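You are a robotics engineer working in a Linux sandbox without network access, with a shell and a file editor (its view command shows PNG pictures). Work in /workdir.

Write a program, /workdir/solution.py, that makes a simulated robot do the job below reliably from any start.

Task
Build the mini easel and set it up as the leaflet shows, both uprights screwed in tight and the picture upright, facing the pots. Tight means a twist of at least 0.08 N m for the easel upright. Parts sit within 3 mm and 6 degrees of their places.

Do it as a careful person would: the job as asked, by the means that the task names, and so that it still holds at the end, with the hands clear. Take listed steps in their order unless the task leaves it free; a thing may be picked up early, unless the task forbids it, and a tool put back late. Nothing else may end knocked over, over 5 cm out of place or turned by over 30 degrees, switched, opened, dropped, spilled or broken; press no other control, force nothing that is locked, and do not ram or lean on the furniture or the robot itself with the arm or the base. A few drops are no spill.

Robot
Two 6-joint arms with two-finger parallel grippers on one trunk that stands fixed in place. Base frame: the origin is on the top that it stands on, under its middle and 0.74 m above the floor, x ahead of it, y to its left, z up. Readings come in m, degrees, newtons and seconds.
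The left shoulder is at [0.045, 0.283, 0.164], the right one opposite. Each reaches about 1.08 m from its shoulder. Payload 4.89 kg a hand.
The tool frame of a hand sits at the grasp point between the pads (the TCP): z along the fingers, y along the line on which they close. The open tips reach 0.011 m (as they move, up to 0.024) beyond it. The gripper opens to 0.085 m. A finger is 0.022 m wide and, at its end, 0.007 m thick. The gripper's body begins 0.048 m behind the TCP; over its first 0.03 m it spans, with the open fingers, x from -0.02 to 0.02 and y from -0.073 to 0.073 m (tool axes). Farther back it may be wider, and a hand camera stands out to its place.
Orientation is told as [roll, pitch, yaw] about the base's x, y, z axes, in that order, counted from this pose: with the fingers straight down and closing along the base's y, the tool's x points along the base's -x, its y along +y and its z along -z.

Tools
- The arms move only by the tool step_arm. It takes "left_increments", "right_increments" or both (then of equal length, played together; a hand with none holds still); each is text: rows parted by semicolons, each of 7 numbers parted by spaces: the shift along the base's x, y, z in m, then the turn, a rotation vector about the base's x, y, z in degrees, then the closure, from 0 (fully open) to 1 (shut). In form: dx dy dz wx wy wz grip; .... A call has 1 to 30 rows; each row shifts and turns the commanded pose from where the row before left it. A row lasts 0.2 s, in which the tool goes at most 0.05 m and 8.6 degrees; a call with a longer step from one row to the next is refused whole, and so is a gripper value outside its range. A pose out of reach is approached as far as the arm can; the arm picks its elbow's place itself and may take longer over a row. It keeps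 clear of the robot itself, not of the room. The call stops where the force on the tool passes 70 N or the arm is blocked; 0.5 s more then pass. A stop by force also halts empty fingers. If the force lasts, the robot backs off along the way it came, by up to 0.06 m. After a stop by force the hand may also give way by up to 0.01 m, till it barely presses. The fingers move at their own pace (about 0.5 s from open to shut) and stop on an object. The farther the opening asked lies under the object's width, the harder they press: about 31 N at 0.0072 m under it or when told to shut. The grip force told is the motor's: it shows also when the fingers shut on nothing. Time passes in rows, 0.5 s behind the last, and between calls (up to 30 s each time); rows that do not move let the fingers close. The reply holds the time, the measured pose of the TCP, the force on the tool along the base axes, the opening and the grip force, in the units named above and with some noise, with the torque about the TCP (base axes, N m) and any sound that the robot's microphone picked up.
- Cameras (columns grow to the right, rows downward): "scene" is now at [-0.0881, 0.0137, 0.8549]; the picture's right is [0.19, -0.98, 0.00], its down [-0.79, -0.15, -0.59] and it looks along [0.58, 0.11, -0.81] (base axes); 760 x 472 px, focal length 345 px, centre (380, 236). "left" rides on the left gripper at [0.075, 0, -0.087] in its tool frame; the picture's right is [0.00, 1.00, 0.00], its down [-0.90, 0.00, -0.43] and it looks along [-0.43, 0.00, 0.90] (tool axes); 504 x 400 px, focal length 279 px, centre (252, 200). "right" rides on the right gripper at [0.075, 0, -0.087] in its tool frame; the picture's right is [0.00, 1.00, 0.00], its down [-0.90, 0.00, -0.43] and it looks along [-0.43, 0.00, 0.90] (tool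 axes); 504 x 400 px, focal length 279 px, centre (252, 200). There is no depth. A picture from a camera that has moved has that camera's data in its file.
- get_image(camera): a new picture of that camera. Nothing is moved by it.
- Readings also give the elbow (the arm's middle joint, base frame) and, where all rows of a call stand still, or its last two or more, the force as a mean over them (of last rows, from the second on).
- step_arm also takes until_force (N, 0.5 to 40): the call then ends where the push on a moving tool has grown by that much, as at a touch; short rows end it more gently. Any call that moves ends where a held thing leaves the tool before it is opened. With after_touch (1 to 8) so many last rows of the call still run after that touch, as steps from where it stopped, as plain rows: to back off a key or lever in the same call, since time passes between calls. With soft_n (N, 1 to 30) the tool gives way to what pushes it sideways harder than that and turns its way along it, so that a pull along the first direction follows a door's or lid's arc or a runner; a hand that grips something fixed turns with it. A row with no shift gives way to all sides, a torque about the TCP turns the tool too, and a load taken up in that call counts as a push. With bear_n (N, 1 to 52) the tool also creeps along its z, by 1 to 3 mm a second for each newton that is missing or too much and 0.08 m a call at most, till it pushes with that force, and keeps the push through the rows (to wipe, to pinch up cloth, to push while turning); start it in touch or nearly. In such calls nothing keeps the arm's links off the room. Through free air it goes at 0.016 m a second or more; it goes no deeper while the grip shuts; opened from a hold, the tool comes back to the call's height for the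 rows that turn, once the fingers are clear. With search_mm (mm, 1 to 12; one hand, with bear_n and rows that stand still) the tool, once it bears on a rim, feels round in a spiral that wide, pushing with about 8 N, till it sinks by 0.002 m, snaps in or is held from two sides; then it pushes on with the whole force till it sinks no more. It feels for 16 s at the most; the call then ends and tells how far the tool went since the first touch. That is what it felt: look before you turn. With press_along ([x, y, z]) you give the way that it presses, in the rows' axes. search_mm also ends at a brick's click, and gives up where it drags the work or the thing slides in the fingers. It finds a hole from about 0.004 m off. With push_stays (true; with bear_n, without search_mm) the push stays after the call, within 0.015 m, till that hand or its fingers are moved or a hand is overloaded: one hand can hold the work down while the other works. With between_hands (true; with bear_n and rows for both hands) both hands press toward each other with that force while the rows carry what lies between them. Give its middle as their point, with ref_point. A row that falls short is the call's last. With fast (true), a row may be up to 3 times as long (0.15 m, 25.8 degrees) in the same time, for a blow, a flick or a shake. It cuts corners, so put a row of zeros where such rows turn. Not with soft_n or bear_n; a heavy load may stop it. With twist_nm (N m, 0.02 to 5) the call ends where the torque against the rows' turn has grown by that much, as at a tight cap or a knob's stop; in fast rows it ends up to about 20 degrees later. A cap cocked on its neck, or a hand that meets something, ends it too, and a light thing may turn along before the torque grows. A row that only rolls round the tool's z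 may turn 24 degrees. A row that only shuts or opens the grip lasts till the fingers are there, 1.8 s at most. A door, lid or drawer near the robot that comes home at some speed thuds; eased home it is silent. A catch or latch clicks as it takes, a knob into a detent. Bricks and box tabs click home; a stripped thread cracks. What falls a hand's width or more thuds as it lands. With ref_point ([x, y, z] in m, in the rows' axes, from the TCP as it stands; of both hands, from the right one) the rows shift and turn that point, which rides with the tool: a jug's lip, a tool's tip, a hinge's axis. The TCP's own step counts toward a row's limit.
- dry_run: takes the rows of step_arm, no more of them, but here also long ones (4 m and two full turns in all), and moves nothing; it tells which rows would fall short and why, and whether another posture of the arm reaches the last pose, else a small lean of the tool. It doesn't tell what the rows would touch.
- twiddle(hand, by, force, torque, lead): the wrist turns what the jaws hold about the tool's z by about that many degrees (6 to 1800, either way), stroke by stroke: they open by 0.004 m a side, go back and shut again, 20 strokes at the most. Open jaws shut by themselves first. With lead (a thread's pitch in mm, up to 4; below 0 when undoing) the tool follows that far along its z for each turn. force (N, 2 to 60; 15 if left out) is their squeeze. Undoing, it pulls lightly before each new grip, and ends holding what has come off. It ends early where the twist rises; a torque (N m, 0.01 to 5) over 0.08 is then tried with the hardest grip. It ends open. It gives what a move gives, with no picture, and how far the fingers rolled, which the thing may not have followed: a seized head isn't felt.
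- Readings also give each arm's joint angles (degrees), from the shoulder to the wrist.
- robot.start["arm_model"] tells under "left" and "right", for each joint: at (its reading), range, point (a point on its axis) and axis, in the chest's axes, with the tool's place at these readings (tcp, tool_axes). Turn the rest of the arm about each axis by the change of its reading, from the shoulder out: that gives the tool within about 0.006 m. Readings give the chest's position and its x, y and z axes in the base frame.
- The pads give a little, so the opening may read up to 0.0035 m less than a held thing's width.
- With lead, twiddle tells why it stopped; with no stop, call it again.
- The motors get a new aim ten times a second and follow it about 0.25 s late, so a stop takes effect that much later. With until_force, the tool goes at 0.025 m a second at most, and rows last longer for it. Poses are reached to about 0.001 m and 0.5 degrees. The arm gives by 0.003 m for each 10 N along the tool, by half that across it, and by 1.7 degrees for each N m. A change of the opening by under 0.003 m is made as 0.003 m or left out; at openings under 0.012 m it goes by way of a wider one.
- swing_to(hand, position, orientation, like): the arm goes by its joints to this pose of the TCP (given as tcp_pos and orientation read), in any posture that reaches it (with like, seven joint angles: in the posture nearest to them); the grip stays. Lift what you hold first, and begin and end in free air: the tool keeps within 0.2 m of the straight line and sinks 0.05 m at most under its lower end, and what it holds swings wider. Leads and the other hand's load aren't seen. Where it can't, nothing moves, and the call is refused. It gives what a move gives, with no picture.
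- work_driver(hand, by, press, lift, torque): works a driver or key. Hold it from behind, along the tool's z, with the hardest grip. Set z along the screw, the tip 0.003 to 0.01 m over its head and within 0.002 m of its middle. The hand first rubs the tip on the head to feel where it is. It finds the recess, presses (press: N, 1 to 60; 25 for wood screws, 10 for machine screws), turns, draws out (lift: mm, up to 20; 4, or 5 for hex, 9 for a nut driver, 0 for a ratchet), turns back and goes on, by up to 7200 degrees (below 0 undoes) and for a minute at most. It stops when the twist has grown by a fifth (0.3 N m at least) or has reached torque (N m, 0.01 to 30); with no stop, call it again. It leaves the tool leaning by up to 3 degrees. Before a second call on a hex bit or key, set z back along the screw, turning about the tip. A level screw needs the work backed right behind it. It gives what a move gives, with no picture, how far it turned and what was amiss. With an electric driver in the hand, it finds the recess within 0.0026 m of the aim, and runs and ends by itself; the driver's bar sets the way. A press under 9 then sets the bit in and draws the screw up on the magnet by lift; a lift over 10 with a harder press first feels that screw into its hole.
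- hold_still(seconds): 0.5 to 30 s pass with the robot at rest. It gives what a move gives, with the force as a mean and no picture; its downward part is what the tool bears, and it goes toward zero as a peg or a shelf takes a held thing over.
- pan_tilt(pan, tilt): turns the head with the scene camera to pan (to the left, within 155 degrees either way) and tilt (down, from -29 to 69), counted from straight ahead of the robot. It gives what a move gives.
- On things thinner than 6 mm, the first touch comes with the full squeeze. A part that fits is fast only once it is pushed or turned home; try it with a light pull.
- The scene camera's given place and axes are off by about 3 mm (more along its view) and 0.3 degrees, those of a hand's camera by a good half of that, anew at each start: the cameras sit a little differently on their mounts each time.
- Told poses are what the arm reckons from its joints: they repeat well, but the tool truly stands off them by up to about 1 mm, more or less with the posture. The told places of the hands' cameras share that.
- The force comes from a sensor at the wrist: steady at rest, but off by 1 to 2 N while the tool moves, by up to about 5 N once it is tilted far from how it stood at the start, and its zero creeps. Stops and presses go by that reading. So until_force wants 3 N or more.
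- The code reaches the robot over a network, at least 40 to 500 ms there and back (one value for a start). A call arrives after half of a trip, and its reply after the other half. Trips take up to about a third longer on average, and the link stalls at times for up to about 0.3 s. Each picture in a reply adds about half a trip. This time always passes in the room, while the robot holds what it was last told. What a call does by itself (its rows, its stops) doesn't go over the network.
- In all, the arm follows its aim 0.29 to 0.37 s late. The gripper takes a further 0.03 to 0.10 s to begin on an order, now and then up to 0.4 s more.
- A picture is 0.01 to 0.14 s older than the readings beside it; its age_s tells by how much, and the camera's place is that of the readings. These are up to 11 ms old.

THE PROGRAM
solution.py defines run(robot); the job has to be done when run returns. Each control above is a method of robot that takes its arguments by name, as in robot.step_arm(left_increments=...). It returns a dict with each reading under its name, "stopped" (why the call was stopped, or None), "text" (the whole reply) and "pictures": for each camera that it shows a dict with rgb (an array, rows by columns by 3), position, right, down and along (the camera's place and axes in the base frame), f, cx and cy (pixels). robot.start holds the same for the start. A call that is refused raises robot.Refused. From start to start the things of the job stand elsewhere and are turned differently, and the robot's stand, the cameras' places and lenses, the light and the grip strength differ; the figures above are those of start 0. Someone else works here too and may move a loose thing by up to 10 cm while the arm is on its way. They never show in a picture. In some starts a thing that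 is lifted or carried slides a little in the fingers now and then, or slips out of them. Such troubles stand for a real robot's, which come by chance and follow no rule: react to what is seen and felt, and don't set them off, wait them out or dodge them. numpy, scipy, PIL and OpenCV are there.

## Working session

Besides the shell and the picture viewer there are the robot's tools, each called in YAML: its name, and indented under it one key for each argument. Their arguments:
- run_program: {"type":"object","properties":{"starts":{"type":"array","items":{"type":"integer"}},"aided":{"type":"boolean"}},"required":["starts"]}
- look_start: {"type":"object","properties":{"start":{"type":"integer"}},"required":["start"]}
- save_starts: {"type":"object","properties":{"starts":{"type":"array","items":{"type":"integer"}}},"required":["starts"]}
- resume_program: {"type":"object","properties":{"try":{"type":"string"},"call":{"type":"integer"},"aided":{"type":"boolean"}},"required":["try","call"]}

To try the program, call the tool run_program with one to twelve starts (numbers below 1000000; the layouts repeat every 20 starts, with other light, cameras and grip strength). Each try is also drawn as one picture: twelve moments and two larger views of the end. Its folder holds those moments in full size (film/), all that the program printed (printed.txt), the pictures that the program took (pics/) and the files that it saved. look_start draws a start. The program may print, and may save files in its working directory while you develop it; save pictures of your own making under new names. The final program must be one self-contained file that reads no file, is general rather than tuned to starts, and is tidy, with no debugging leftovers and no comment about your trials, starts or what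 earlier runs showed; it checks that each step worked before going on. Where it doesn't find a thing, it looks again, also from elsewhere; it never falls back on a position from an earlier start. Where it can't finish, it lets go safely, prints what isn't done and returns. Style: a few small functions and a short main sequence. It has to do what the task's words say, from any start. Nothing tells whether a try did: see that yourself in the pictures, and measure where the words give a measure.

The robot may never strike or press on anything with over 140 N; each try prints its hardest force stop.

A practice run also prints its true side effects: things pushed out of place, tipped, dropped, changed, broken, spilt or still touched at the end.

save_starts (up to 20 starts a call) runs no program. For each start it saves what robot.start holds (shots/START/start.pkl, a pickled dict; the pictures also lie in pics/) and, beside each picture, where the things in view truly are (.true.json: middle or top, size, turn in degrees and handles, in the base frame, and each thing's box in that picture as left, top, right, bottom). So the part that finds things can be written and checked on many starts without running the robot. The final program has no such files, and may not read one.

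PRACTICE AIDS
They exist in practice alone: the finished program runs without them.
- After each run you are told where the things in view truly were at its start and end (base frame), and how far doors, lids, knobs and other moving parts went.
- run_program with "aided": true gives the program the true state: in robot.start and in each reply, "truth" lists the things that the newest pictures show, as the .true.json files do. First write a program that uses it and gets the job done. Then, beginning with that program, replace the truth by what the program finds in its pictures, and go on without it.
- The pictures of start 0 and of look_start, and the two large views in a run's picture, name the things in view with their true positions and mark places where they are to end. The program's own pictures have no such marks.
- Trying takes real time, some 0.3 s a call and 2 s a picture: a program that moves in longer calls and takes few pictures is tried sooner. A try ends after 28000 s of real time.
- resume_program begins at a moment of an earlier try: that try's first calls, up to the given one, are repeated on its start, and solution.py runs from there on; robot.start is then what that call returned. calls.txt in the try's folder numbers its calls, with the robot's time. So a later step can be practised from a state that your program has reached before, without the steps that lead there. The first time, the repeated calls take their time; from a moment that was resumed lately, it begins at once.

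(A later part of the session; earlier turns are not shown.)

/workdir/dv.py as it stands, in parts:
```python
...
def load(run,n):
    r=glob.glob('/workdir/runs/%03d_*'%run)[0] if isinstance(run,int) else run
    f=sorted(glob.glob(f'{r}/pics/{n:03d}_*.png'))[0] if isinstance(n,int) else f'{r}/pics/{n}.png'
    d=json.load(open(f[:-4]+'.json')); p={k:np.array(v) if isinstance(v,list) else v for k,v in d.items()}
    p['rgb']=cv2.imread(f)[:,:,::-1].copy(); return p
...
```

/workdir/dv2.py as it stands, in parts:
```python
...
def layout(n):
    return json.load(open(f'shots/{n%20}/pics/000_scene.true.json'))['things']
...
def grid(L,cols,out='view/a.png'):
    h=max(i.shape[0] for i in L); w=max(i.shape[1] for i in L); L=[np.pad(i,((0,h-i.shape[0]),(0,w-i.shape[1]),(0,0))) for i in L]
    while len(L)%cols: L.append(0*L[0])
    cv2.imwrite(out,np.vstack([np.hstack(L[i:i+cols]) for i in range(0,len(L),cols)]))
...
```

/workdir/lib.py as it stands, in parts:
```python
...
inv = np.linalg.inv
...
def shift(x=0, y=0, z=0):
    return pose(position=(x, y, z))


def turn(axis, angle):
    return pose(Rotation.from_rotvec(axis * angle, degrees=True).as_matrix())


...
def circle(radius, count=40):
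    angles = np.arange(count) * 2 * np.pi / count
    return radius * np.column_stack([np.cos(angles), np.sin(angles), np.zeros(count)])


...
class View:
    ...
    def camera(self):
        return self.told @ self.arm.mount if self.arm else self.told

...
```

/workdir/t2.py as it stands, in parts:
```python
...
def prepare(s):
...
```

View /workdir/start0/pics/000_scene.png

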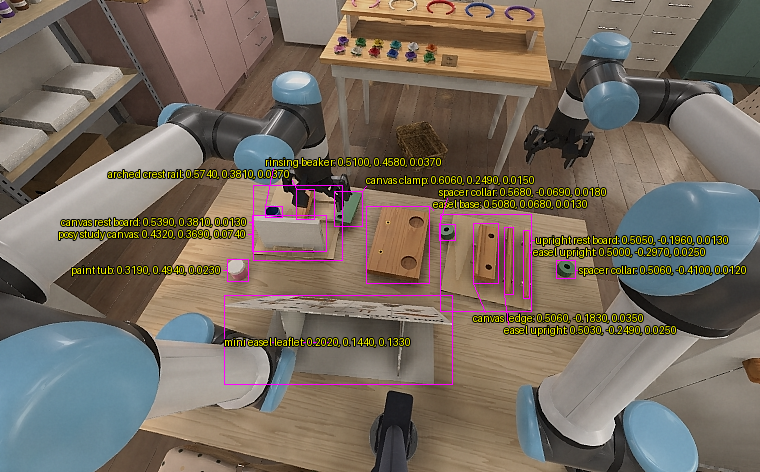

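```bash
cd /workdir; cat > lay.py <<'E'
from dv2 import *
short={'arched crest rail':'crest','canvas clamp':'clamp','canvas ledge':'ledge','canvas rest board':'LB','easel base':'base','easel upright':'rod','mini easel leaflet':'leaf','paint tub':'tub','posy study canvas':'canv','rinsing beaker':'beak','spacer collar':'col','upright rest board':'RB'}
for n in range(20):
    T={}
    for f in glob.glob(f'shots/{n}/pics/*.true.json'):
        for t in json.load(open(f))['things']:
            c=np.round(1000*np.array(t['centre'])).astype(int)
            T[(short.get(t['name'],t['name']),tuple(c))]=t
    print(n,' '.join('%s(%d,%d,%d|%d%s)'%(k[0],*k[1],t['yaw'],'' if t['tilt'] in(0,) or k[0]=='rod' else '/%d'%t['tilt']) for k,t in sorted(T.items()) if k[0] not in('ledge','crest','canv','rod')))
E
python lay.py; sed -n 1,200p base1.py | head -150
```

```text
0 LB(539,381,13|96) RB(505,-196,13|87) base(508,68,13|-1) beak(510,458,37|96) clamp(606,249,15|-1/8) col(506,-410,12|162) col(568,-69,18|71/19) leaf(202,144,133|96) tub(319,494,23|-36)
1 LB(515,240,13|90) RB(485,-345,13|93) base(507,-22,13|88) beak(495,320,37|90) clamp(389,55,9|-90/7) col(494,-230,21|-144) col(580,-237,21|103) leaf(201,-96,133|97) tub(483,405,23|-168)
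2 LB(511,289,13|96) RB(511,-290,13|91) base(512,-12,13|100) beak(483,367,37|96) clamp(554,207,23|6) col(374,-109,12|96) col(444,-495,12|30) tub(659,366,29|-132/18)
3 LB(515,240,13|90) RB(515,-340,13|90) base(449,-59,13|99) beak(466,304,37|63) clamp(657,48,9|81/7) col(417,-230,21|166) col(599,-145,12|-151) leaf(215,-50,133|90) tub(569,329,32|96)
4 LB(552,298,13|92) RB(515,-290,13|90) base(444,6,13|90) beak(515,368,37|-117) clamp(695,411,11|105/2) col(621,-107,12|179) col(652,-8,12|-45) leaf(213,-17,133|96) tub(635,128,23|67)
5 LB(483,195,13|82) RB(527,-397,13|99) base(498,-80,13|91) beak(518,277,37|172) clamp(506,104,23|-8) col(591,-269,21|-72) col(626,-73,12|-154) tub(648,394,23|-11)
6 LB(487,252,13|88) RB(465,-340,13|90) base(444,-48,13|92) beak(435,328,37|-1) clamp(525,131,20|-176/32) col(409,-498,12|-92) col(579,-11,12|6) leaf(175,-75,133|93) tub(235,318,23|-4)
7 LB(537,297,13|88) RB(520,-296,13|96) base(512,-18,13|95) beak(519,378,37|88) clamp(655,442,12|31/17) col(371,-95,12|155) col(653,9,12|105) tub(671,123,23|-1)
8 LB(515,190,13|90) RB(510,-395,13|83) base(495,-100,13|90) beak(525,276,37|-95) clamp(596,93,23|21/7) col(464,-284,21|2) col(636,-87,12|-36) tub(490,361,23|27)
9 LB(515,290,13|90) RB(515,-295,13|87) base(475,-22,13|-88) beak(462,386,37|-175) clamp(642,208,18|-1/13) col(589,-497,12|136) col(634,-101,12|-50) tub(602,91,23|149)
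10 LB(494,258,13|94) RB(515,-340,13|90) base(554,-33,13|66) beak(469,319,37|-60) clamp(590,416,11|-120/1) col(358,-215,17|179/15) col(576,-259,21|-75) leaf(189,-64,133|100) tub(396,388,28|-80/17)
11 LB(483,234,13|89) RB(520,-344,13|87) base(495,-59,13|93) beak(464,315,37|89) clamp(647,-24,6|58/10) col(463,-526,12|-23) col(524,-219,20|-88/25) leaf(190,-2,133|88) tub(364,445,23|135)
12 LB(496,249,13|90) RB(515,-340,13|90) base(454,-53,13|91) beak(500,334,37|-75) clamp(532,163,23|0) col(485,-504,12|156) col(636,-237,21|-92) leaf(191,-64,133|84) tub(634,328,32|42)
13 LB(491,321,13|94) RB(526,-296,13|101) base(452,34,13|-99) beak(447,385,37|-89) clamp(516,505,9|-77/7) col(386,-208,21|76) col(621,19,12|158) tub(592,96,23|-120)
14 LB(496,223,13|95) RB(515,-340,13|90) base(453,-49,13|-87) beak(469,301,37|95) clamp(599,-1,6|71/10) col(530,-511,12|-86) col(640,-141,12|104) leaf(199,-43,133|88) tub(653,404,23|4)
15 LB(461,337,13|91) RB(454,-240,13|84) base(454,60,13|-86) beak(407,411,37|100) clamp(497,251,23|1) col(378,-146,21|-172) col(592,35,12|118) leaf(170,77,133|92) tub(573,521,23|-164)
16 LB(484,336,13|95) RB(489,-240,13|93) base(492,41,13|89) beak(513,429,37|-152) clamp(653,178,10|98/7) col(397,-127,21|-133) col(633,-36,12|-95) leaf(191,96,133|85) tub(591,514,22|-178/89)
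17 LB(497,283,13|84) RB(515,-290,13|90) base(488,14,13|89) beak(510,358,37|8) clamp(644,160,11|-110/21) col(502,-471,12|105) col(634,-98,12|-63) tub(589,417,27|-159/14)
18 LB(528,194,13|91) RB(493,-389,13|91) base(475,-111,13|33) beak(477,262,37|74) clamp(644,80,16|-163/15) col(364,-288,21|43) col(676,-157,12|-144) leaf(215,-94,133|92) tub(456,409,23|20)
19 LB(498,345,13|90) RB(529,-245,13|87) base(503,79,13|92) beak(478,425,37|90) clamp(534,259,23|0) col(377,-27,12|59) col(657,-58,12|-138) leaf(213,53,133|91) tub(638,137,23|38)
import numpy as np, cv2, json, pickle
from scipy.spatial.transform import Rotation as Rot
np.set_printoptions(precision=4,suppress=True)
X,Y,Z=np.eye(3)
DOWN = np.diag([-1.0, 1.0, -1.0])
def unit(v): return np.asarray(v,float)/np.linalg.norm(v)
def rot(a, deg): return Rot.from_rotvec(unit(a)*np.radians(deg)).as_matrix()
def axes(z,x): z=unit(z); x=unit(x-np.dot(x,z)*z); return np.column_stack([x,np.cross(z,x),z])
def wrist_axis(s,p,z):
    d=(p-0.242*z)[:2]-[0.06,s*0.42]
    az=np.arctan2(d[1],d[0])+s*np.arcsin(0.134/np.hypot(*d))
    n=-s*np.cross(Z,[np.cos(az),np.sin(az),0]); return unit(s*np.cross(n,z))
def spin(s,p,R):
    a=wrist_axis(s,p,R[:,2]); return np.degrees(np.arctan2(np.cross(-a,R[:,0])@R[:,2],-a@R[:,0]))
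class Arm:
    def __init__(s, robot, side):
        s.r, s.side = robot, side; s.s=1 if side=='left' else -1
        s.take(robot.start); s.sync(); s.grip=0.0 if robot.start[side+'_gripper_force']<5 else 1.0
        if s.grip==0: s.grip=float(np.clip(1-s.open/0.085,0,1))
    def take(s, rep):
        s.rep = rep
        s.mp = np.array(rep[s.side+'_tcp_pos'])
        s.mR = Rot.from_euler('xyz', rep[s.side+'_orientation'], degrees=True).as_matrix() @ DOWN
        s.f = np.array(rep[s.side+'_wrist_force']); s.open = rep[s.side+'_opening']
        return rep
    def sync(s): s.p,s.R=s.mp.copy(),s.mR.copy()
    def rows(s, rows, **kw):
        txt = '; '.join(' '.join('%.6f' % v for v in r) for r in rows)
        rep=s.take(s.r.step_arm(**{s.side+'_increments': txt}, **kw))
        for r in rows: s.p=s.p+r[:3]; s.R=Rot.from_rotvec(r[3:6],degrees=True).as_matrix()@s.R
        if rep['stopped'] or 'bear_n' in kw or 'soft_n' in kw: s.sync()
        return rep
    def go(s, p=None, R=None, step=0.04, dstep=7.5, **kw):
        p = s.p if p is None else np.array(p, float); R = s.R if R is None else R
        q0,q1=spin(s.s,s.p,s.R),spin(s.s,p,R); z0,z1=s.R[:,2],R[:,2]
        n=1
        while True:
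            P=[];
            for t in np.linspace(0,1,n+1):
                pp=s.p+(p-s.p)*t; z=unit(z0+(z1-z0)*t)
                P.append((pp,axes(z,rot(z,q0+(q1-q0)*t)@-wrist_axis(s.s,pp,z))))
            rows=[list(b[0]-a[0])+list(Rot.from_matrix(b[1]@a[1].T).as_rotvec(degrees=True))+[s.grip] for a,b in zip(P,P[1:])]
            k=max(max(np.linalg.norm(r[:3])/step,np.linalg.norm(r[3:6])/dstep) for r in rows)
            if k<=1: break
            n=int(np.ceil(n*k))
        for i in range(0,n,30):
            rep = s.rows(rows[i:i+30], **kw)
            if rep['stopped']: print('STOPPED', rep['stopped']); break
        return rep
    def width(s, w):
        s.grip = float(np.clip(1-w/0.085,0,1))
        return s.rows([[0,0,0,0,0,0,s.grip]])
    def still(s,n=3,**kw): return s.rows([[0,0,0,0,0,0,s.grip]]*n,**kw)
    def show(s,tag=''):
        r=s.rep; print(tag,s.side,'t',r['time'],'p',s.mp,'cmd',s.p,'o',r[s.side+'_orientation'],'F',s.f,'M',r[s.side+'_moment'],'open',s.open,r[s.side+'_gripper_force'])
        extra=[l for l in r['text'].split('\n') if not l.startswith(('time','left_','right_','chest','head pan','left joints','right joints'))]
        if extra: print('     ',' | '.join(extra))
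    def pic(s): return s.r.get_image(camera=s.side)
def things(rep,name): return [t for t in rep['truth'] if name in t['name']]
def settle(A,p,R,n=2):
    for i in range(n):
        e=np.array(p)-A.mp; w=Rot.from_matrix(R@A.mR.T).as_rotvec(degrees=True)
        A.rows([list(e)+list(w)+[A.grip],[0]*6+[A.grip]]); print('   settle',e*1000,w,'->',(np.array(p)-A.mp)*1000,Rot.from_matrix(R@A.mR.T).as_rotvec(degrees=True))
def tilted(az,th):
    return rot(Z,az-180)@rot(Y,th)@DOWN
def tr(rep,*names): print('   TRUTH',[(t['name'],t['centre'],t['yaw'],t['tilt']) for t in rep['truth'] if any(n in t['name'] for n in names)])
```

```bash
cd /workdir; ls runs/003_start1/ runs/003_start1/pics | head -40; ls runs/012_start4 runs/012_start4/pics | head -60; ls runs/011_start4/pics | head -60; ls runs/006_start4; cat runs/010_start4/calls.txt | head -30
```

```text
runs/003_start1/:
calls.txt
film
film.png
pics
printed.txt
solution.py

runs/003_start1/pics:
000_left.json
000_left.png
000_right.json
000_right.png
000_scene.json
000_scene.png
003_right.json
003_right.png
006_right.json
006_right.png
008_right.json
008_right.png
010_right.json
010_right.png
012_right.json
012_right.png
015_right.json
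015_right.png
017_right.json
017_right.png
019_right.json
019_right.png
runs/012_start4:
calls.txt
film
film.png
pics
printed.txt
solution.py

runs/012_start4/pics:
181_left.json
181_left.png
185_left.json
185_left.png
189_left.json
189_left.png
191_left.json
191_left.png
195_left.json
195_left.png
199_left.json
199_left.png
203_left.json
203_left.png
208_left.json
208_left.png
210_left.json
210_left.png
213_left.json
213_left.png
217_left.json
217_left.png
221_left.json
221_left.png
226_left.json
226_left.png
228_left.json
228_left.png
233_left.json
233_left.png
237_left.json
237_left.png
241_left.json
241_left.png
246_left.json
246_left.png
248_left.json
248_left.png
251_left.json
251_left.png
255_left.json
255_left.png
260_left.json
260_left.png
264_left.json
264_left.png
266_left.json
266_left.png
269_left.json
269_left.png
273_right.json
107_scene.json
107_scene.png
111_right.json
111_right.png
116_right.json
116_right.png
120_right.json
120_right.png
124_right.json
124_right.png
126_right.json
126_right.png
128_right.json
128_right.png
132_right.json
132_right.png
143_right.json
143_right.png
148_right.json
148_right.png
154_right.json
154_right.png
157_right.json
157_right.png
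164_right.json
164_right.png
166_right.json
166_right.png
168_right.json
168_right.png
172_right.json
172_right.png
calls.txt
film
film.png
pics
printed.txt
solution.py
1 2.5 s step_arm
2 4.0 s step_arm
3 5.5 s step_arm
4 7.0 s step_arm
5 8.4 s step_arm
6 8.6 s get_image
7 10.4 s step_arm
8 10.6 s get_image
9 14.6 s step_arm
10 16.1 s step_arm
11 18.6 s step_arm
12 20.1 s step_arm
13 20.4 s get_image
14 20.7 s get_image
15 22.2 s step_arm
16 23.7 s step_arm
17 23.9 s get_image
18 24.4 s get_image
19 25.8 s step_arm
20 27.3 s step_arm
21 28.6 s step_arm
22 30.2 s step_arm
23 31.7 s step_arm
24 31.9 s get_image
25 32.2 s get_image
26 36.1 s step_arm
27 38.4 s step_arm
28 39.5 s step_arm
29 41.1 s step_arm
30 41.3 s get_image
```

```bash
cd /workdir; python - <<'E'
import cv2,numpy as np
from dv2 import grid
fs=['003_start1/pics/010_right','003_start1/pics/012_right','011_start4/pics/132_right','011_start4/pics/157_right','011_start4/pics/166_right','012_start4/pics/185_left','012_start4/pics/210_left','012_start4/pics/228_left','012_start4/pics/248_left']
grid([cv2.imread('runs/'+f+'.png') for f in fs],3)
E
```

```text
(no output)
```

View /workdir/view/a.png

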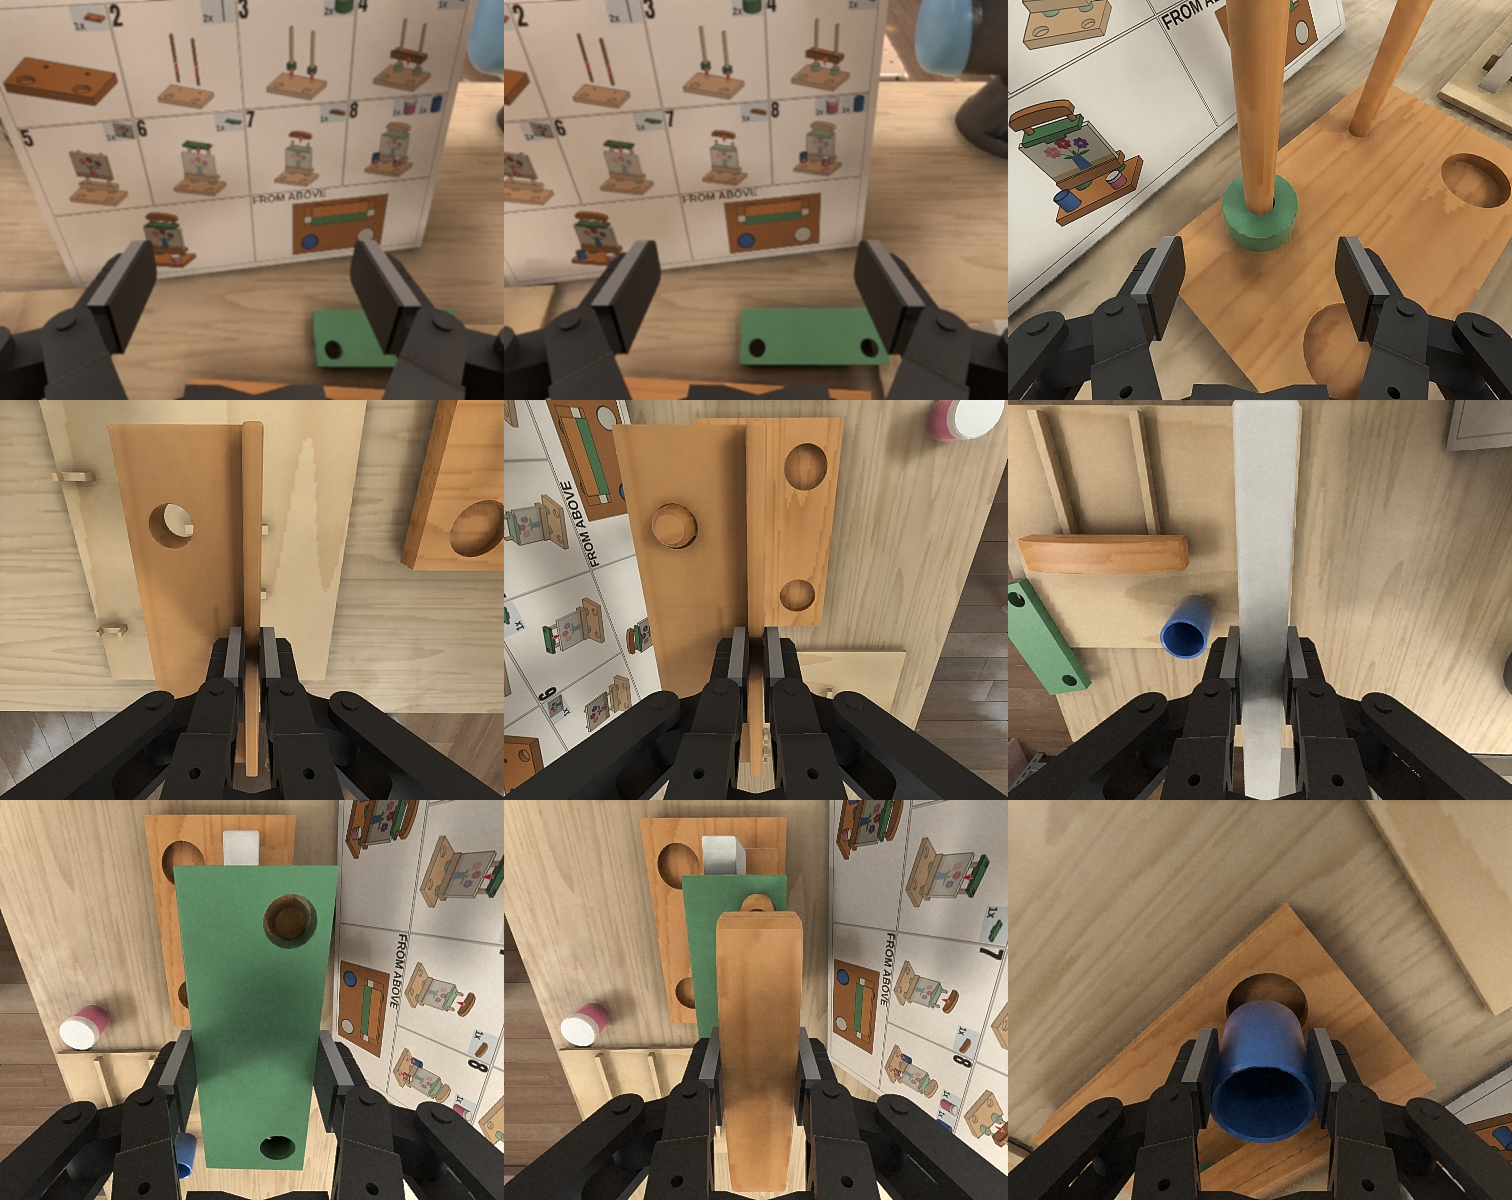

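```bash
cd /workdir; python - <<'E'
import pickle
s=pickle.load(open('shots/0/start.pkl','rb'))
for a in ('left','right'):
    m=s['arm_model'][a]
    for k,v in m.items():
        if isinstance(v,list) and isinstance(v[0],dict):
            for j in v: print(a,j)
        else: print(a,k,v)
print([k for k in s])
E
cat runs/014_start100/printed.txt | tail -20; ls runs/014_start100/pics runs/013_start100/pics | grep png
```

```text
left at [6.22, -17.12, 0.0, 117.2, 100.0, 90.08, 6.1]
left range [[-170.0, 170.0], [-95.0, 112.0], [0.0, 0.0], [2.0, 164.0], [-66.0, 273.0], [-170.0, 170.0], [-175.0, 175.0]]
left point [[0.06, 0.42, 0.0], [0.0451, 0.2828, 0.0], [0.0451, 0.2828, 0.0], [-0.0651, 0.4266, 0.4062], [0.3185, 0.3848, 0.3376], [0.3048, 0.2585, 0.3376], [0.4041, 0.2479, 0.2375]]
left axis [[0.0, 0.0, -1.0], [0.1083, 0.9941, 0.0], [0.0, 0.0, 0.0], [0.1083, 0.9941, 0.0], [-0.1083, -0.9941, 0.0], [0.9941, -0.1083, -0.0015], [0.0013, -0.0016, 1.0]]
left slides [False, False, False, False, False, False, False]
left tcp [0.4039, 0.2481, 0.0954]
left tool_axes [[-1.0, 0.002, 0.0013], [0.002, 1.0, 0.0016], [-0.0013, 0.0016, -1.0]]
right at [0.37, 14.86, 0.0, 85.79, 100.66, 90.0, 0.41]
right range [[-170.0, 170.0], [-95.0, 112.0], [0.0, 0.0], [2.0, 164.0], [-66.0, 273.0], [-170.0, 170.0], [-175.0, 175.0]]
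right point [[0.06, -0.42, 0.0], [0.0591, -0.282, 0.0], [0.0591, -0.282, 0.0], [0.1689, -0.4123, 0.4108], [0.5542, -0.4098, 0.3384], [0.5534, -0.2828, 0.3384], [0.6534, -0.2822, 0.2384]]
right axis [[0.0, 0.0, 1.0], [-0.0064, 1.0, 0.0], [0.0, 0.0, 0.0], [-0.0064, 1.0, 0.0], [0.0064, -1.0, 0.0], [-1.0, -0.0064, -0.0001], [0.0001, -0.0001, -1.0]]
right slides [False, False, False, False, False, False, False]
right tcp [0.6534, -0.2822, 0.0963]
right tool_axes [[-1.0, 0.0007, -0.0001], [0.0007, 1.0, -0.0001], [0.0001, -0.0001, -1.0]]
['stopped', 'text', 'time', 'left_tcp_pos', 'left_orientation', 'left_wrist_force', 'left_moment', 'left_opening', 'left_gripper_force', 'left_joint angles', 'left_elbow', 'right_tcp_pos', 'right_orientation', 'right_wrist_force', 'right_moment', 'right_opening', 'right_gripper_force', 'right_joint angles', 'right_elbow', 'chest position', 'chest axes', 'head pan, tilt', 'pictures', 'arm_model']
[17.90403375]
[28.82384246]
[17.90403375]
[28.82384246]
000_left.png
000_right.png
000_scene.png
002_right.png
003_scene.png
005_left.png
008_left.png
010_left.png
013_left.png
015_left.png
019_right.png
022_right.png
026_right.png
029_right.png
031_right.png
042_right.png
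044_right.png
047_right.png
049_right.png
000_left.png
000_right.png
000_scene.png
005_scene.png
007_scene.png
009_scene.png
011_scene.png
013_scene.png
015_scene.png
017_scene.png
019_left.png
021_left.png
025_right.png
027_right.png
```

```bash
cd /workdir; python - <<'E'
import cv2,numpy as np,pickle
from dv2 import grid
L=[]
for n in (2,5,7,8,9,13,16,17):
    s=pickle.load(open(f'shots/{n}/start.pkl','rb')); im=s['pictures']['scene']['rgb'][:,:,::-1].copy(); cv2.putText(im,str(n),(5,20),0,0.7,(0,255,255),2); L.append(im)
grid(L,2)
E
```

```text
(no output)
```

View /workdir/view/a.png

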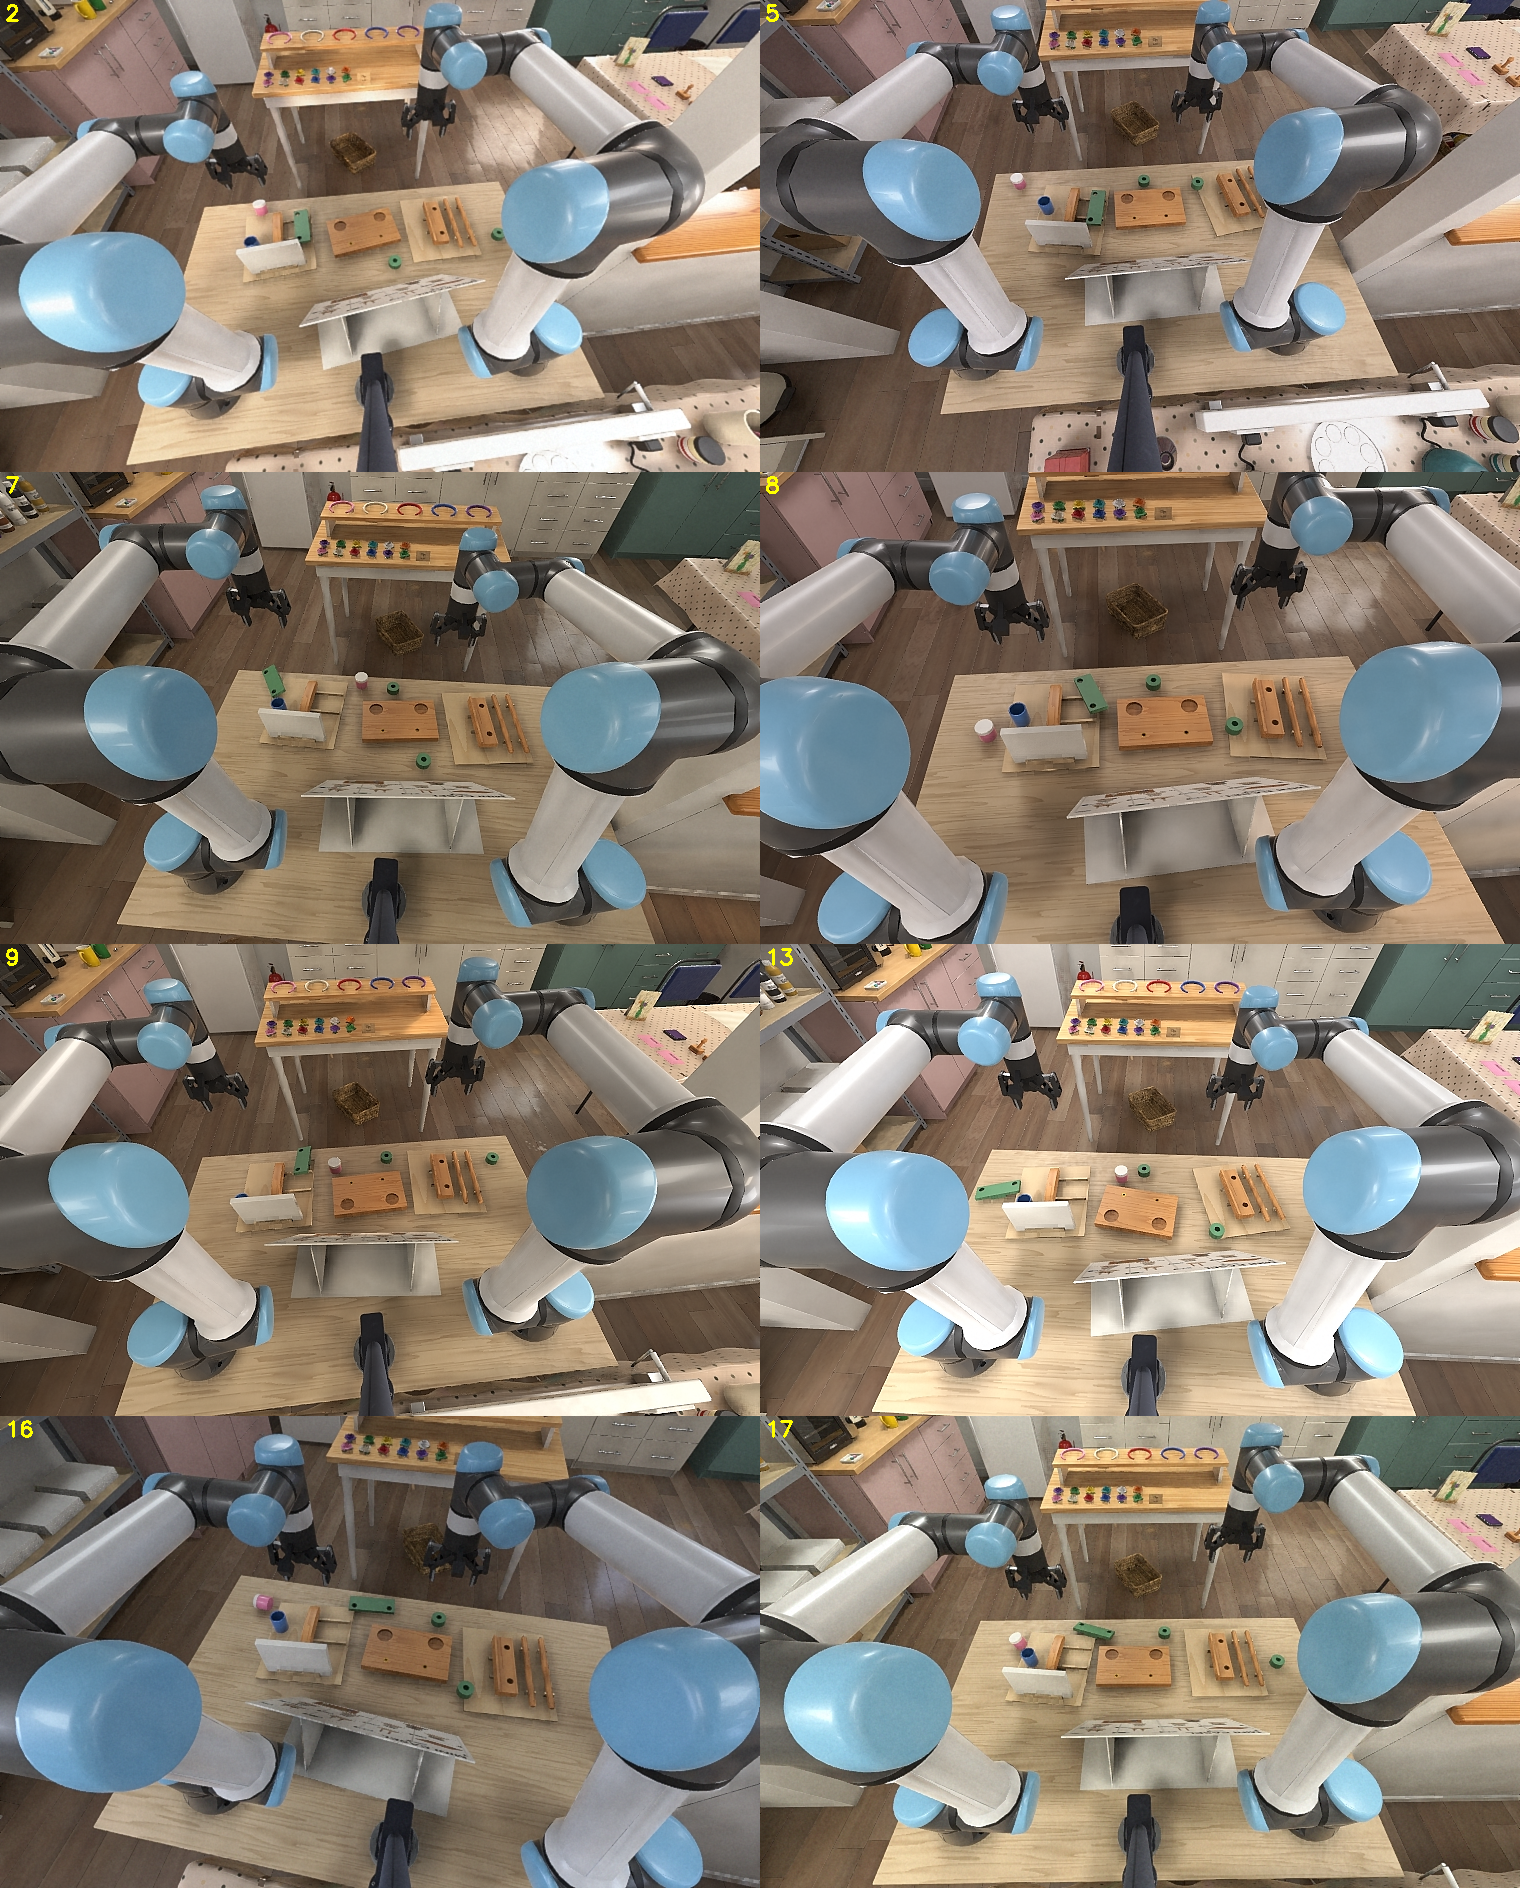

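```bash
cd /workdir; cat > t4.py <<'E'
from t2 import *
def ortho(v,T,xs,ys,sc=3):
    M=v.lens@(inv(v.camera)@T@shift(xs[0],ys[1],0)@np.diag([1/sc,-1/sc,1,1]))[:3,[0,1,3]]
    return cv2.warpPerspective(v.rgb[:,:,::-1].astype(np.uint8),M,(int((xs[1]-xs[0])*sc),int((ys[1]-ys[0])*sc)),flags=cv2.WARP_INVERSE_MAP|cv2.INTER_CUBIC)
def ticks(im,xs,ys,sc=3,d=20):
    for x in range(int(np.ceil(xs[0]/d))*d,int(xs[1]),d):
        for y in range(int(np.ceil(ys[0]/d))*d,int(ys[1]),d):
            cv2.circle(im,(int((x-xs[0])*sc),int((ys[1]-y)*sc)),3 if x%100==0 and y%100==0 else 1,(0,0,255),-1)
    return im
if __name__=='__main__':
    V,hk,P,arms=prepare(103)
    for k in hk: print(k,V[k].tag,V[k].camera[:3,3])
    L=[]
    for t in layout(103):
        if 'board' in t['name']:
            T=shift(1000*t['centre'][0],1000*t['centre'][1],17)@turn(Z,t['yaw']); n='left' if 'canvas' in t['name'] else 'right'
            for k in hk:
                if n in k and (V[k].tag=='survey' or ('crest' in V[k].tag) or 'ledge' in V[k].tag) and len([1 for _ in L])<6: L.append(ticks(ortho(V[k],T,(-130,130),(-150,150),2),(-130,130),(-150,150),2))
    grid(L,3)
E
python t4.py
```

```text
left [ 1.16 -0.36  0.27  0.04  0.06 -0.02] [0.05 0.46 0.01]
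right [-1.44 -1.33 -1.13  0.11 -0.05  0.1 ] [ 1.86 -0.85  0.  ]
002_left survey [484.31 333.26 479.45]
004_right survey [ 485.54 -330.94  480.19]
007_left base [ 447.24 -114.21  292.9 ]
010_left base [448.96  -2.59 292.7 ]
012_left base [503.71 -69.38 292.9 ]
015_left posy study canvas [372.89 269.32 359.8 ]
017_left posy study canvas [406.96 271.31 299.6 ]
020_left canvas clamp [683.76  12.59 246.3 ]
022_left canvas clamp [650.02  15.38 185.5 ]
025_left arched crest rail [519.48 203.19 272.21]
027_left arched crest rail [516.29 237.46 211.6 ]
030_left rinsing beaker [434.78 270.09 282.6 ]
032_left rinsing beaker [432.59 304.56 222.  ]
035_left paint tub [538.58 295.49 274.3 ]
037_left paint tub [536.49 329.86 214.51]
041_right base [ 450.93 -115.99  293.25]
044_right base [448.16  -2.12 293.56]
048_right base [508.11 -49.99 293.05]
051_right spacer collar [ 573.01 -183.92  244.84]
053_right spacer collar [ 568.21 -149.24  184.25]
056_right spacer collar [ 390.61 -267.61  254.16]
058_right spacer collar [ 386.12 -234.24  193.86]
061_right canvas ledge [ 489.31 -366.02  270.24]
063_right canvas ledge [ 484.02 -332.44  210.34]
066_right easel upright [ 480.92 -490.21  314.75]
```

View /workdir/view/a.png

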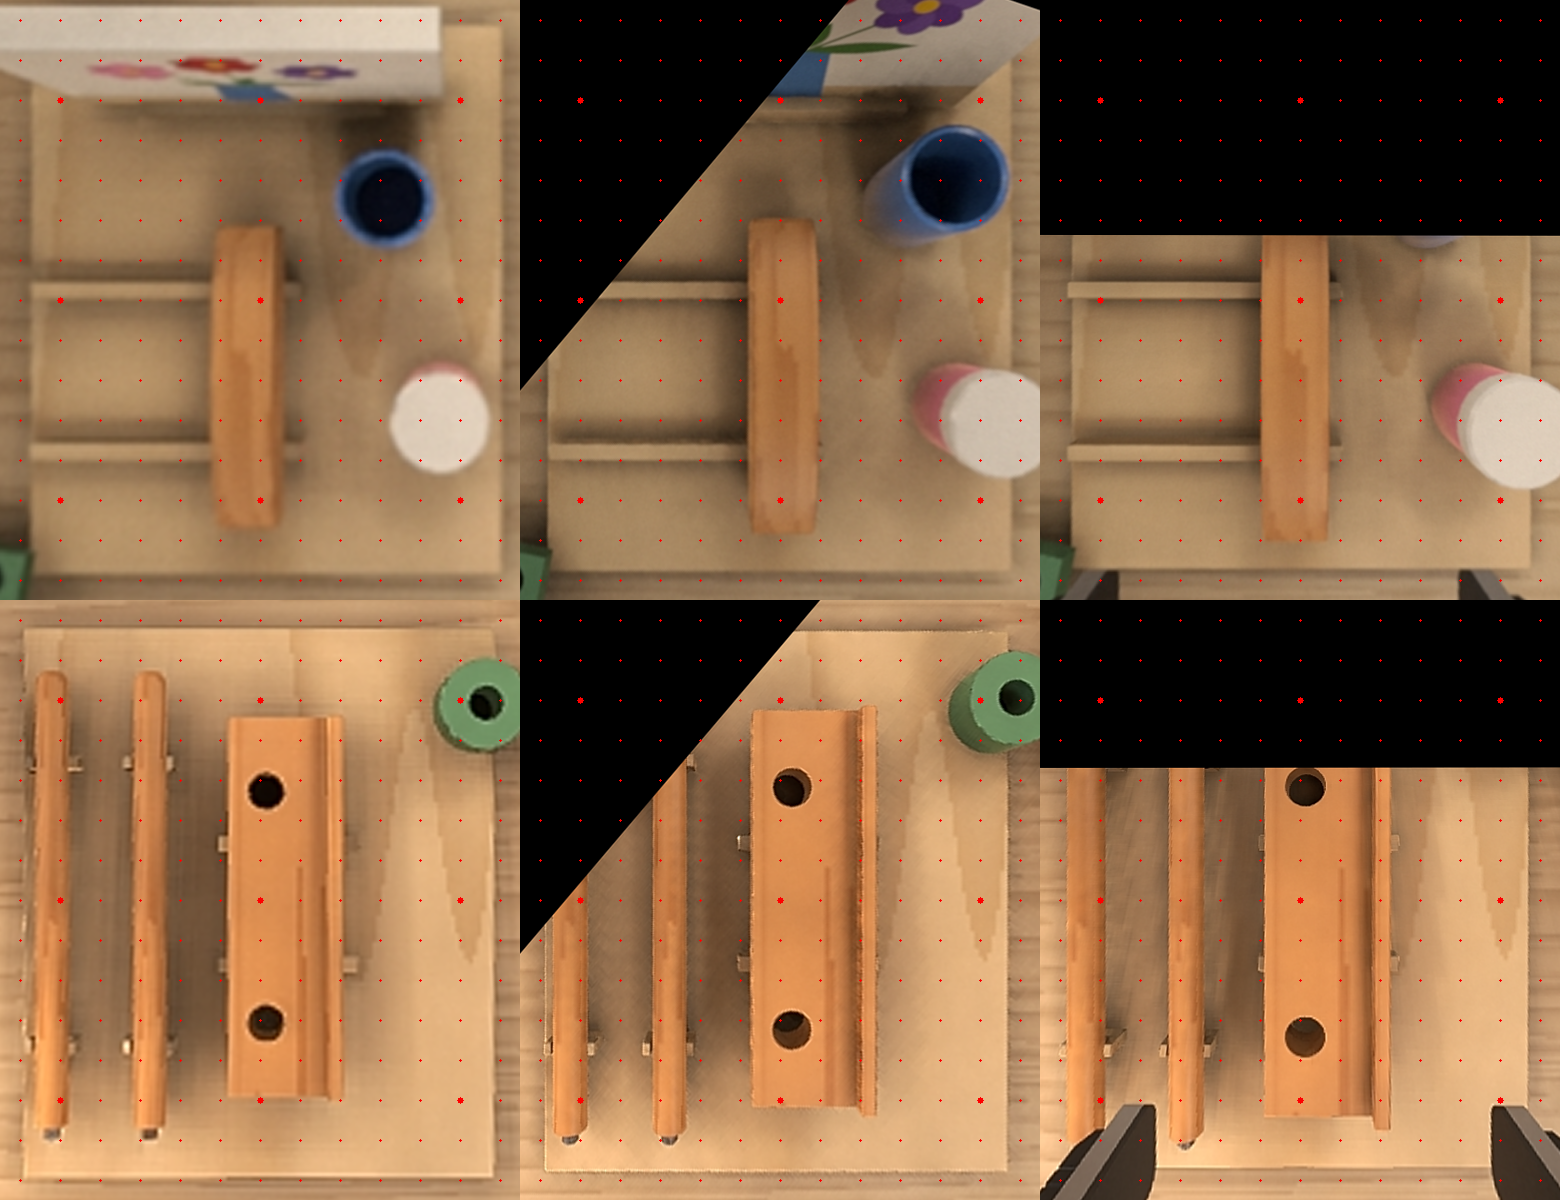

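```bash
cd /workdir; for r in 007 010; do echo == $r; cut -c1-230 runs/${r}_start4/printed.txt | head -70; done; sed -n '/^def run/,$p' runs/010_start4/solution.py
```

```text
== 007
start left t 44.5 p [ 0.3984 -0.0489  0.2425] cmd [ 0.3984 -0.0489  0.2425] o [-0.3, -0.1, 0.2] F [-0.6 -2.3  0.9] M [-0.01, -0.05, 0.0] open 0.0161 22.2
bear left t 51.5 p [ 0.3983 -0.0488  0.2425] cmd [ 0.3983 -0.0488  0.2425] o [-0.3, -0.1, 0.2] F [-0.7 -3.8  3. ] M [0.02, -0.03, 0.0] open 0.0156 21.2
[{'name': 'easel upright', 'centre': [0.515, -0.391, 0.025], 'size': [0.016, 0.016, 0.229], 'yaw': 90.0, 'tilt': 90, 'foot_top_z': [0.016, 0.034]}, {'name': 'easel upright', 'centre': [0.399, -0.049, 0.139], 'size': [0.016, 0.016,
tw left t 72.0 p [ 0.399  -0.0492  0.2409] cmd [ 0.399  -0.0492  0.2409] o [0.0, -0.1, -179.8] F [-0.3 -0.3  0.2] M [0.04, -0.04, 0.02] open 0.0248 0.1
      fingers rolled: 360.0 | strokes: 3
[{'name': 'easel upright', 'centre': [0.515, -0.391, 0.025], 'size': [0.016, 0.016, 0.229], 'yaw': 90.0, 'tilt': 90, 'foot_top_z': [0.016, 0.034]}, {'name': 'easel upright', 'centre': [0.399, -0.049, 0.137], 'size': [0.016, 0.016,
tw left t 101.0 p [ 0.3988 -0.0489  0.2393] cmd [ 0.3988 -0.0489  0.2393] o [0.1, -0.4, -179.7] F [0.2 0.2 0.1] M [-0.04, 0.05, 0.03] open 0.0248 0.0
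      fingers rolled: 360.0 | strokes: 3
[{'name': 'easel upright', 'centre': [0.515, -0.391, 0.025], 'size': [0.016, 0.016, 0.229], 'yaw': 90.0, 'tilt': 90, 'foot_top_z': [0.016, 0.034]}, {'name': 'easel upright', 'centre': [0.398, -0.049, 0.136], 'size': [0.016, 0.016,
tw left t 129.1 p [ 0.3978 -0.0487  0.2374] cmd [ 0.3978 -0.0487  0.2374] o [-0.1, -0.4, -179.5] F [-0.2 -0.3  0.6] M [0.05, -0.02, 0.02] open 0.0248 0.1
      fingers rolled: 360.0 | strokes: 3
[{'name': 'easel upright', 'centre': [0.515, -0.391, 0.025], 'size': [0.016, 0.016, 0.229], 'yaw': 90.0, 'tilt': 90, 'foot_top_z': [0.016, 0.034]}, {'name': 'easel upright', 'centre': [0.398, -0.048, 0.135], 'size': [0.016, 0.016,
tw left t 164.6 p [ 0.3976 -0.0489  0.2357] cmd [ 0.3976 -0.0489  0.2357] o [-0.3, 0.1, -118.1] F [ 0.1 -0.6  0.3] M [0.07, 0.02, 0.02] open 0.0248 0.1
      fingers rolled: 305.0 | strokes: 4 | stopped: the twist at the wrist rose to the torque asked for
[{'name': 'easel upright', 'centre': [0.515, -0.391, 0.025], 'size': [0.016, 0.016, 0.229], 'yaw': 90.0, 'tilt': 90, 'foot_top_z': [0.016, 0.034]}, {'name': 'easel upright', 'centre': [0.397, -0.049, 0.134], 'size': [0.016, 0.016,
tw left t 177.4 p [ 0.3973 -0.049   0.2358] cmd [ 0.3973 -0.049   0.2358] o [0.0, 0.1, -132.6] F [ 0.3 -0.4 -0.2] M [0.05, 0.03, 0.01] open 0.0248 0.1
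      fingers rolled: 0.0 | strokes: 2 | stopped: the twist at the wrist rose to the torque asked for
[{'name': 'easel upright', 'centre': [0.515, -0.391, 0.025], 'size': [0.016, 0.016, 0.229], 'yaw': 90.0, 'tilt': 90, 'foot_top_z': [0.016, 0.034]}, {'name': 'easel upright', 'centre': [0.397, -0.049, 0.134], 'size': [0.016, 0.016,
tw left t 189.3 p [ 0.3973 -0.0489  0.2359] cmd [ 0.3973 -0.0489  0.2359] o [0.0, 0.1, -136.4] F [ 0.2 -0.4  0.2] M [0.05, 0.05, 0.0] open 0.0248 0.2
      fingers rolled: 0.0 | strokes: 2 | stopped: the twist at the wrist rose to the torque asked for
[{'name': 'easel upright', 'centre': [0.515, -0.391, 0.025], 'size': [0.016, 0.016, 0.229], 'yaw': 90.0, 'tilt': 90, 'foot_top_z': [0.016, 0.034]}, {'name': 'easel upright', 'centre': [0.397, -0.049, 0.134], 'size': [0.016, 0.016,
== 010
start left t 271.0 p [0.3968 0.0607 0.2421] cmd [0.3968 0.0607 0.2421] o [0.1, -0.6, -179.1] F [ 0.6 -0.6  0.2] M [0.08, 0.09, 0.01] open 0.0248 0.1
[30.8, -0.3, 0.0, 105.7, 104.9, 89.6, -148.3] 148.2435414054302
[('easel base', [0.442, 0.006, 0.013], 90.0), ('easel upright', [0.398, 0.061, 0.136], 15.0), ('easel upright', [0.397, -0.049, 0.134], 15.0), ('mini easel leaflet', [0.213, -0.017, 0.133], 96.0)]
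back left t 275.9 p [0.3968 0.0607 0.2419] cmd [0.3968 0.0607 0.2421] o [0.0, -0.5, 129.0] F [ 0.8 -0.1  0.2] M [0.11, -0.01, 0.03] open 0.0161 22.0
turn left t 280.8 p [0.397  0.0606 0.2408] cmd [0.3968 0.0607 0.241 ] o [-0.1, -0.5, 168.8] F [1.  0.1 3.6] M [0.09, 0.09, 0.02] open 0.0161 21.7
160.17909049126445
back left t 286.7 p [0.397  0.0607 0.24  ] cmd [0.3968 0.0607 0.241 ] o [0.2, -0.6, 128.9] F [ 0.3 -1.  -0.4] M [0.12, 0.12, 0.04] open 0.0161 21.5
turn left t 290.4 p [0.397  0.0601 0.2392] cmd [0.397  0.0601 0.2392] o [0.0, -0.7, -80.4] F [ 0.8 -3.   0.3] M [0.12, 0.11, -0.1] open 0.0161 21.5
      stopped in row 15 (left hand): the torque grew by the amount asked; the commanded pose is now the measured one
49.55785431219809
still left t 291.9 p [0.397  0.0601 0.2392] cmd [0.397  0.0601 0.2392] o [0.0, -0.7, -78.2] F [ 0.5 -2.2  0.3] M [0.0, 0.1, -0.09] open 0.0161 21.9
turn left t 293.0 p [0.397  0.0602 0.2392] cmd [0.397  0.0602 0.2392] o [0.0, -0.7, -79.2] F [ 0.6 -0.5 -0.1] M [0.09, 0.11, -0.13] open 0.0156 21.8
      stopped in row 3 (left hand): the torque grew by the amount asked; the commanded pose is now the measured one
still left t 294.6 p [0.397  0.0601 0.2392] cmd [0.397  0.0602 0.2392] o [0.0, -0.7, -78.9] F [ 0.5 -0.3  0.1] M [0.1, 0.11, -0.11] open 0.0156 22.1
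[('easel base', [0.442, 0.006, 0.013], 90.0), ('easel upright', [0.397, 0.061, 0.134], -160.0), ('easel upright', [0.397, -0.049, 0.134], 15.0)]
def run(robot):
    robot.start=robot.hold_still(seconds=0.5)
    L = Arm(robot,'left'); R = Arm(robot,'right')
    L.show('start'); print(L.rep['left_joint angles'], spin(1,L.p,L.R))
    print([(t['name'],t['centre'],t['yaw']) for t in things(robot.get_image(camera='scene'),'easel')])
    g=1-0.025/0.085
    for k in range(3):
        back=spin(1,L.mp,L.mR)+160
        n=int(np.ceil(back/23))
        L.rows([[0,0,0,0,0,back/n,g]]*n+[[0,0,0,0,0,0,1]]); L.show('back'); L.grip=1
        rep=L.rows([[0,0,-0.00125*16/360,0,0,-16,1]]*20,twist_nm=0.06); L.show('turn'); print(spin(1,L.mp,L.mR))
        if rep['stopped']: break
        L.width(0.025)
    L.still(); L.show('still')
    rep=L.rows([[0,0,0,0,0,-2,1]]*20,twist_nm=0.06); L.show('turn')
    L.still(); L.show('still')
    L.width(0.03)
    L.go(L.p+[0,0,0.08]);L.go([0.55,0.25,0.35],DOWN)
    print([(t['name'],t['centre'],t['yaw']) for t in things(robot.get_image(camera='scene'),'easel')])
```

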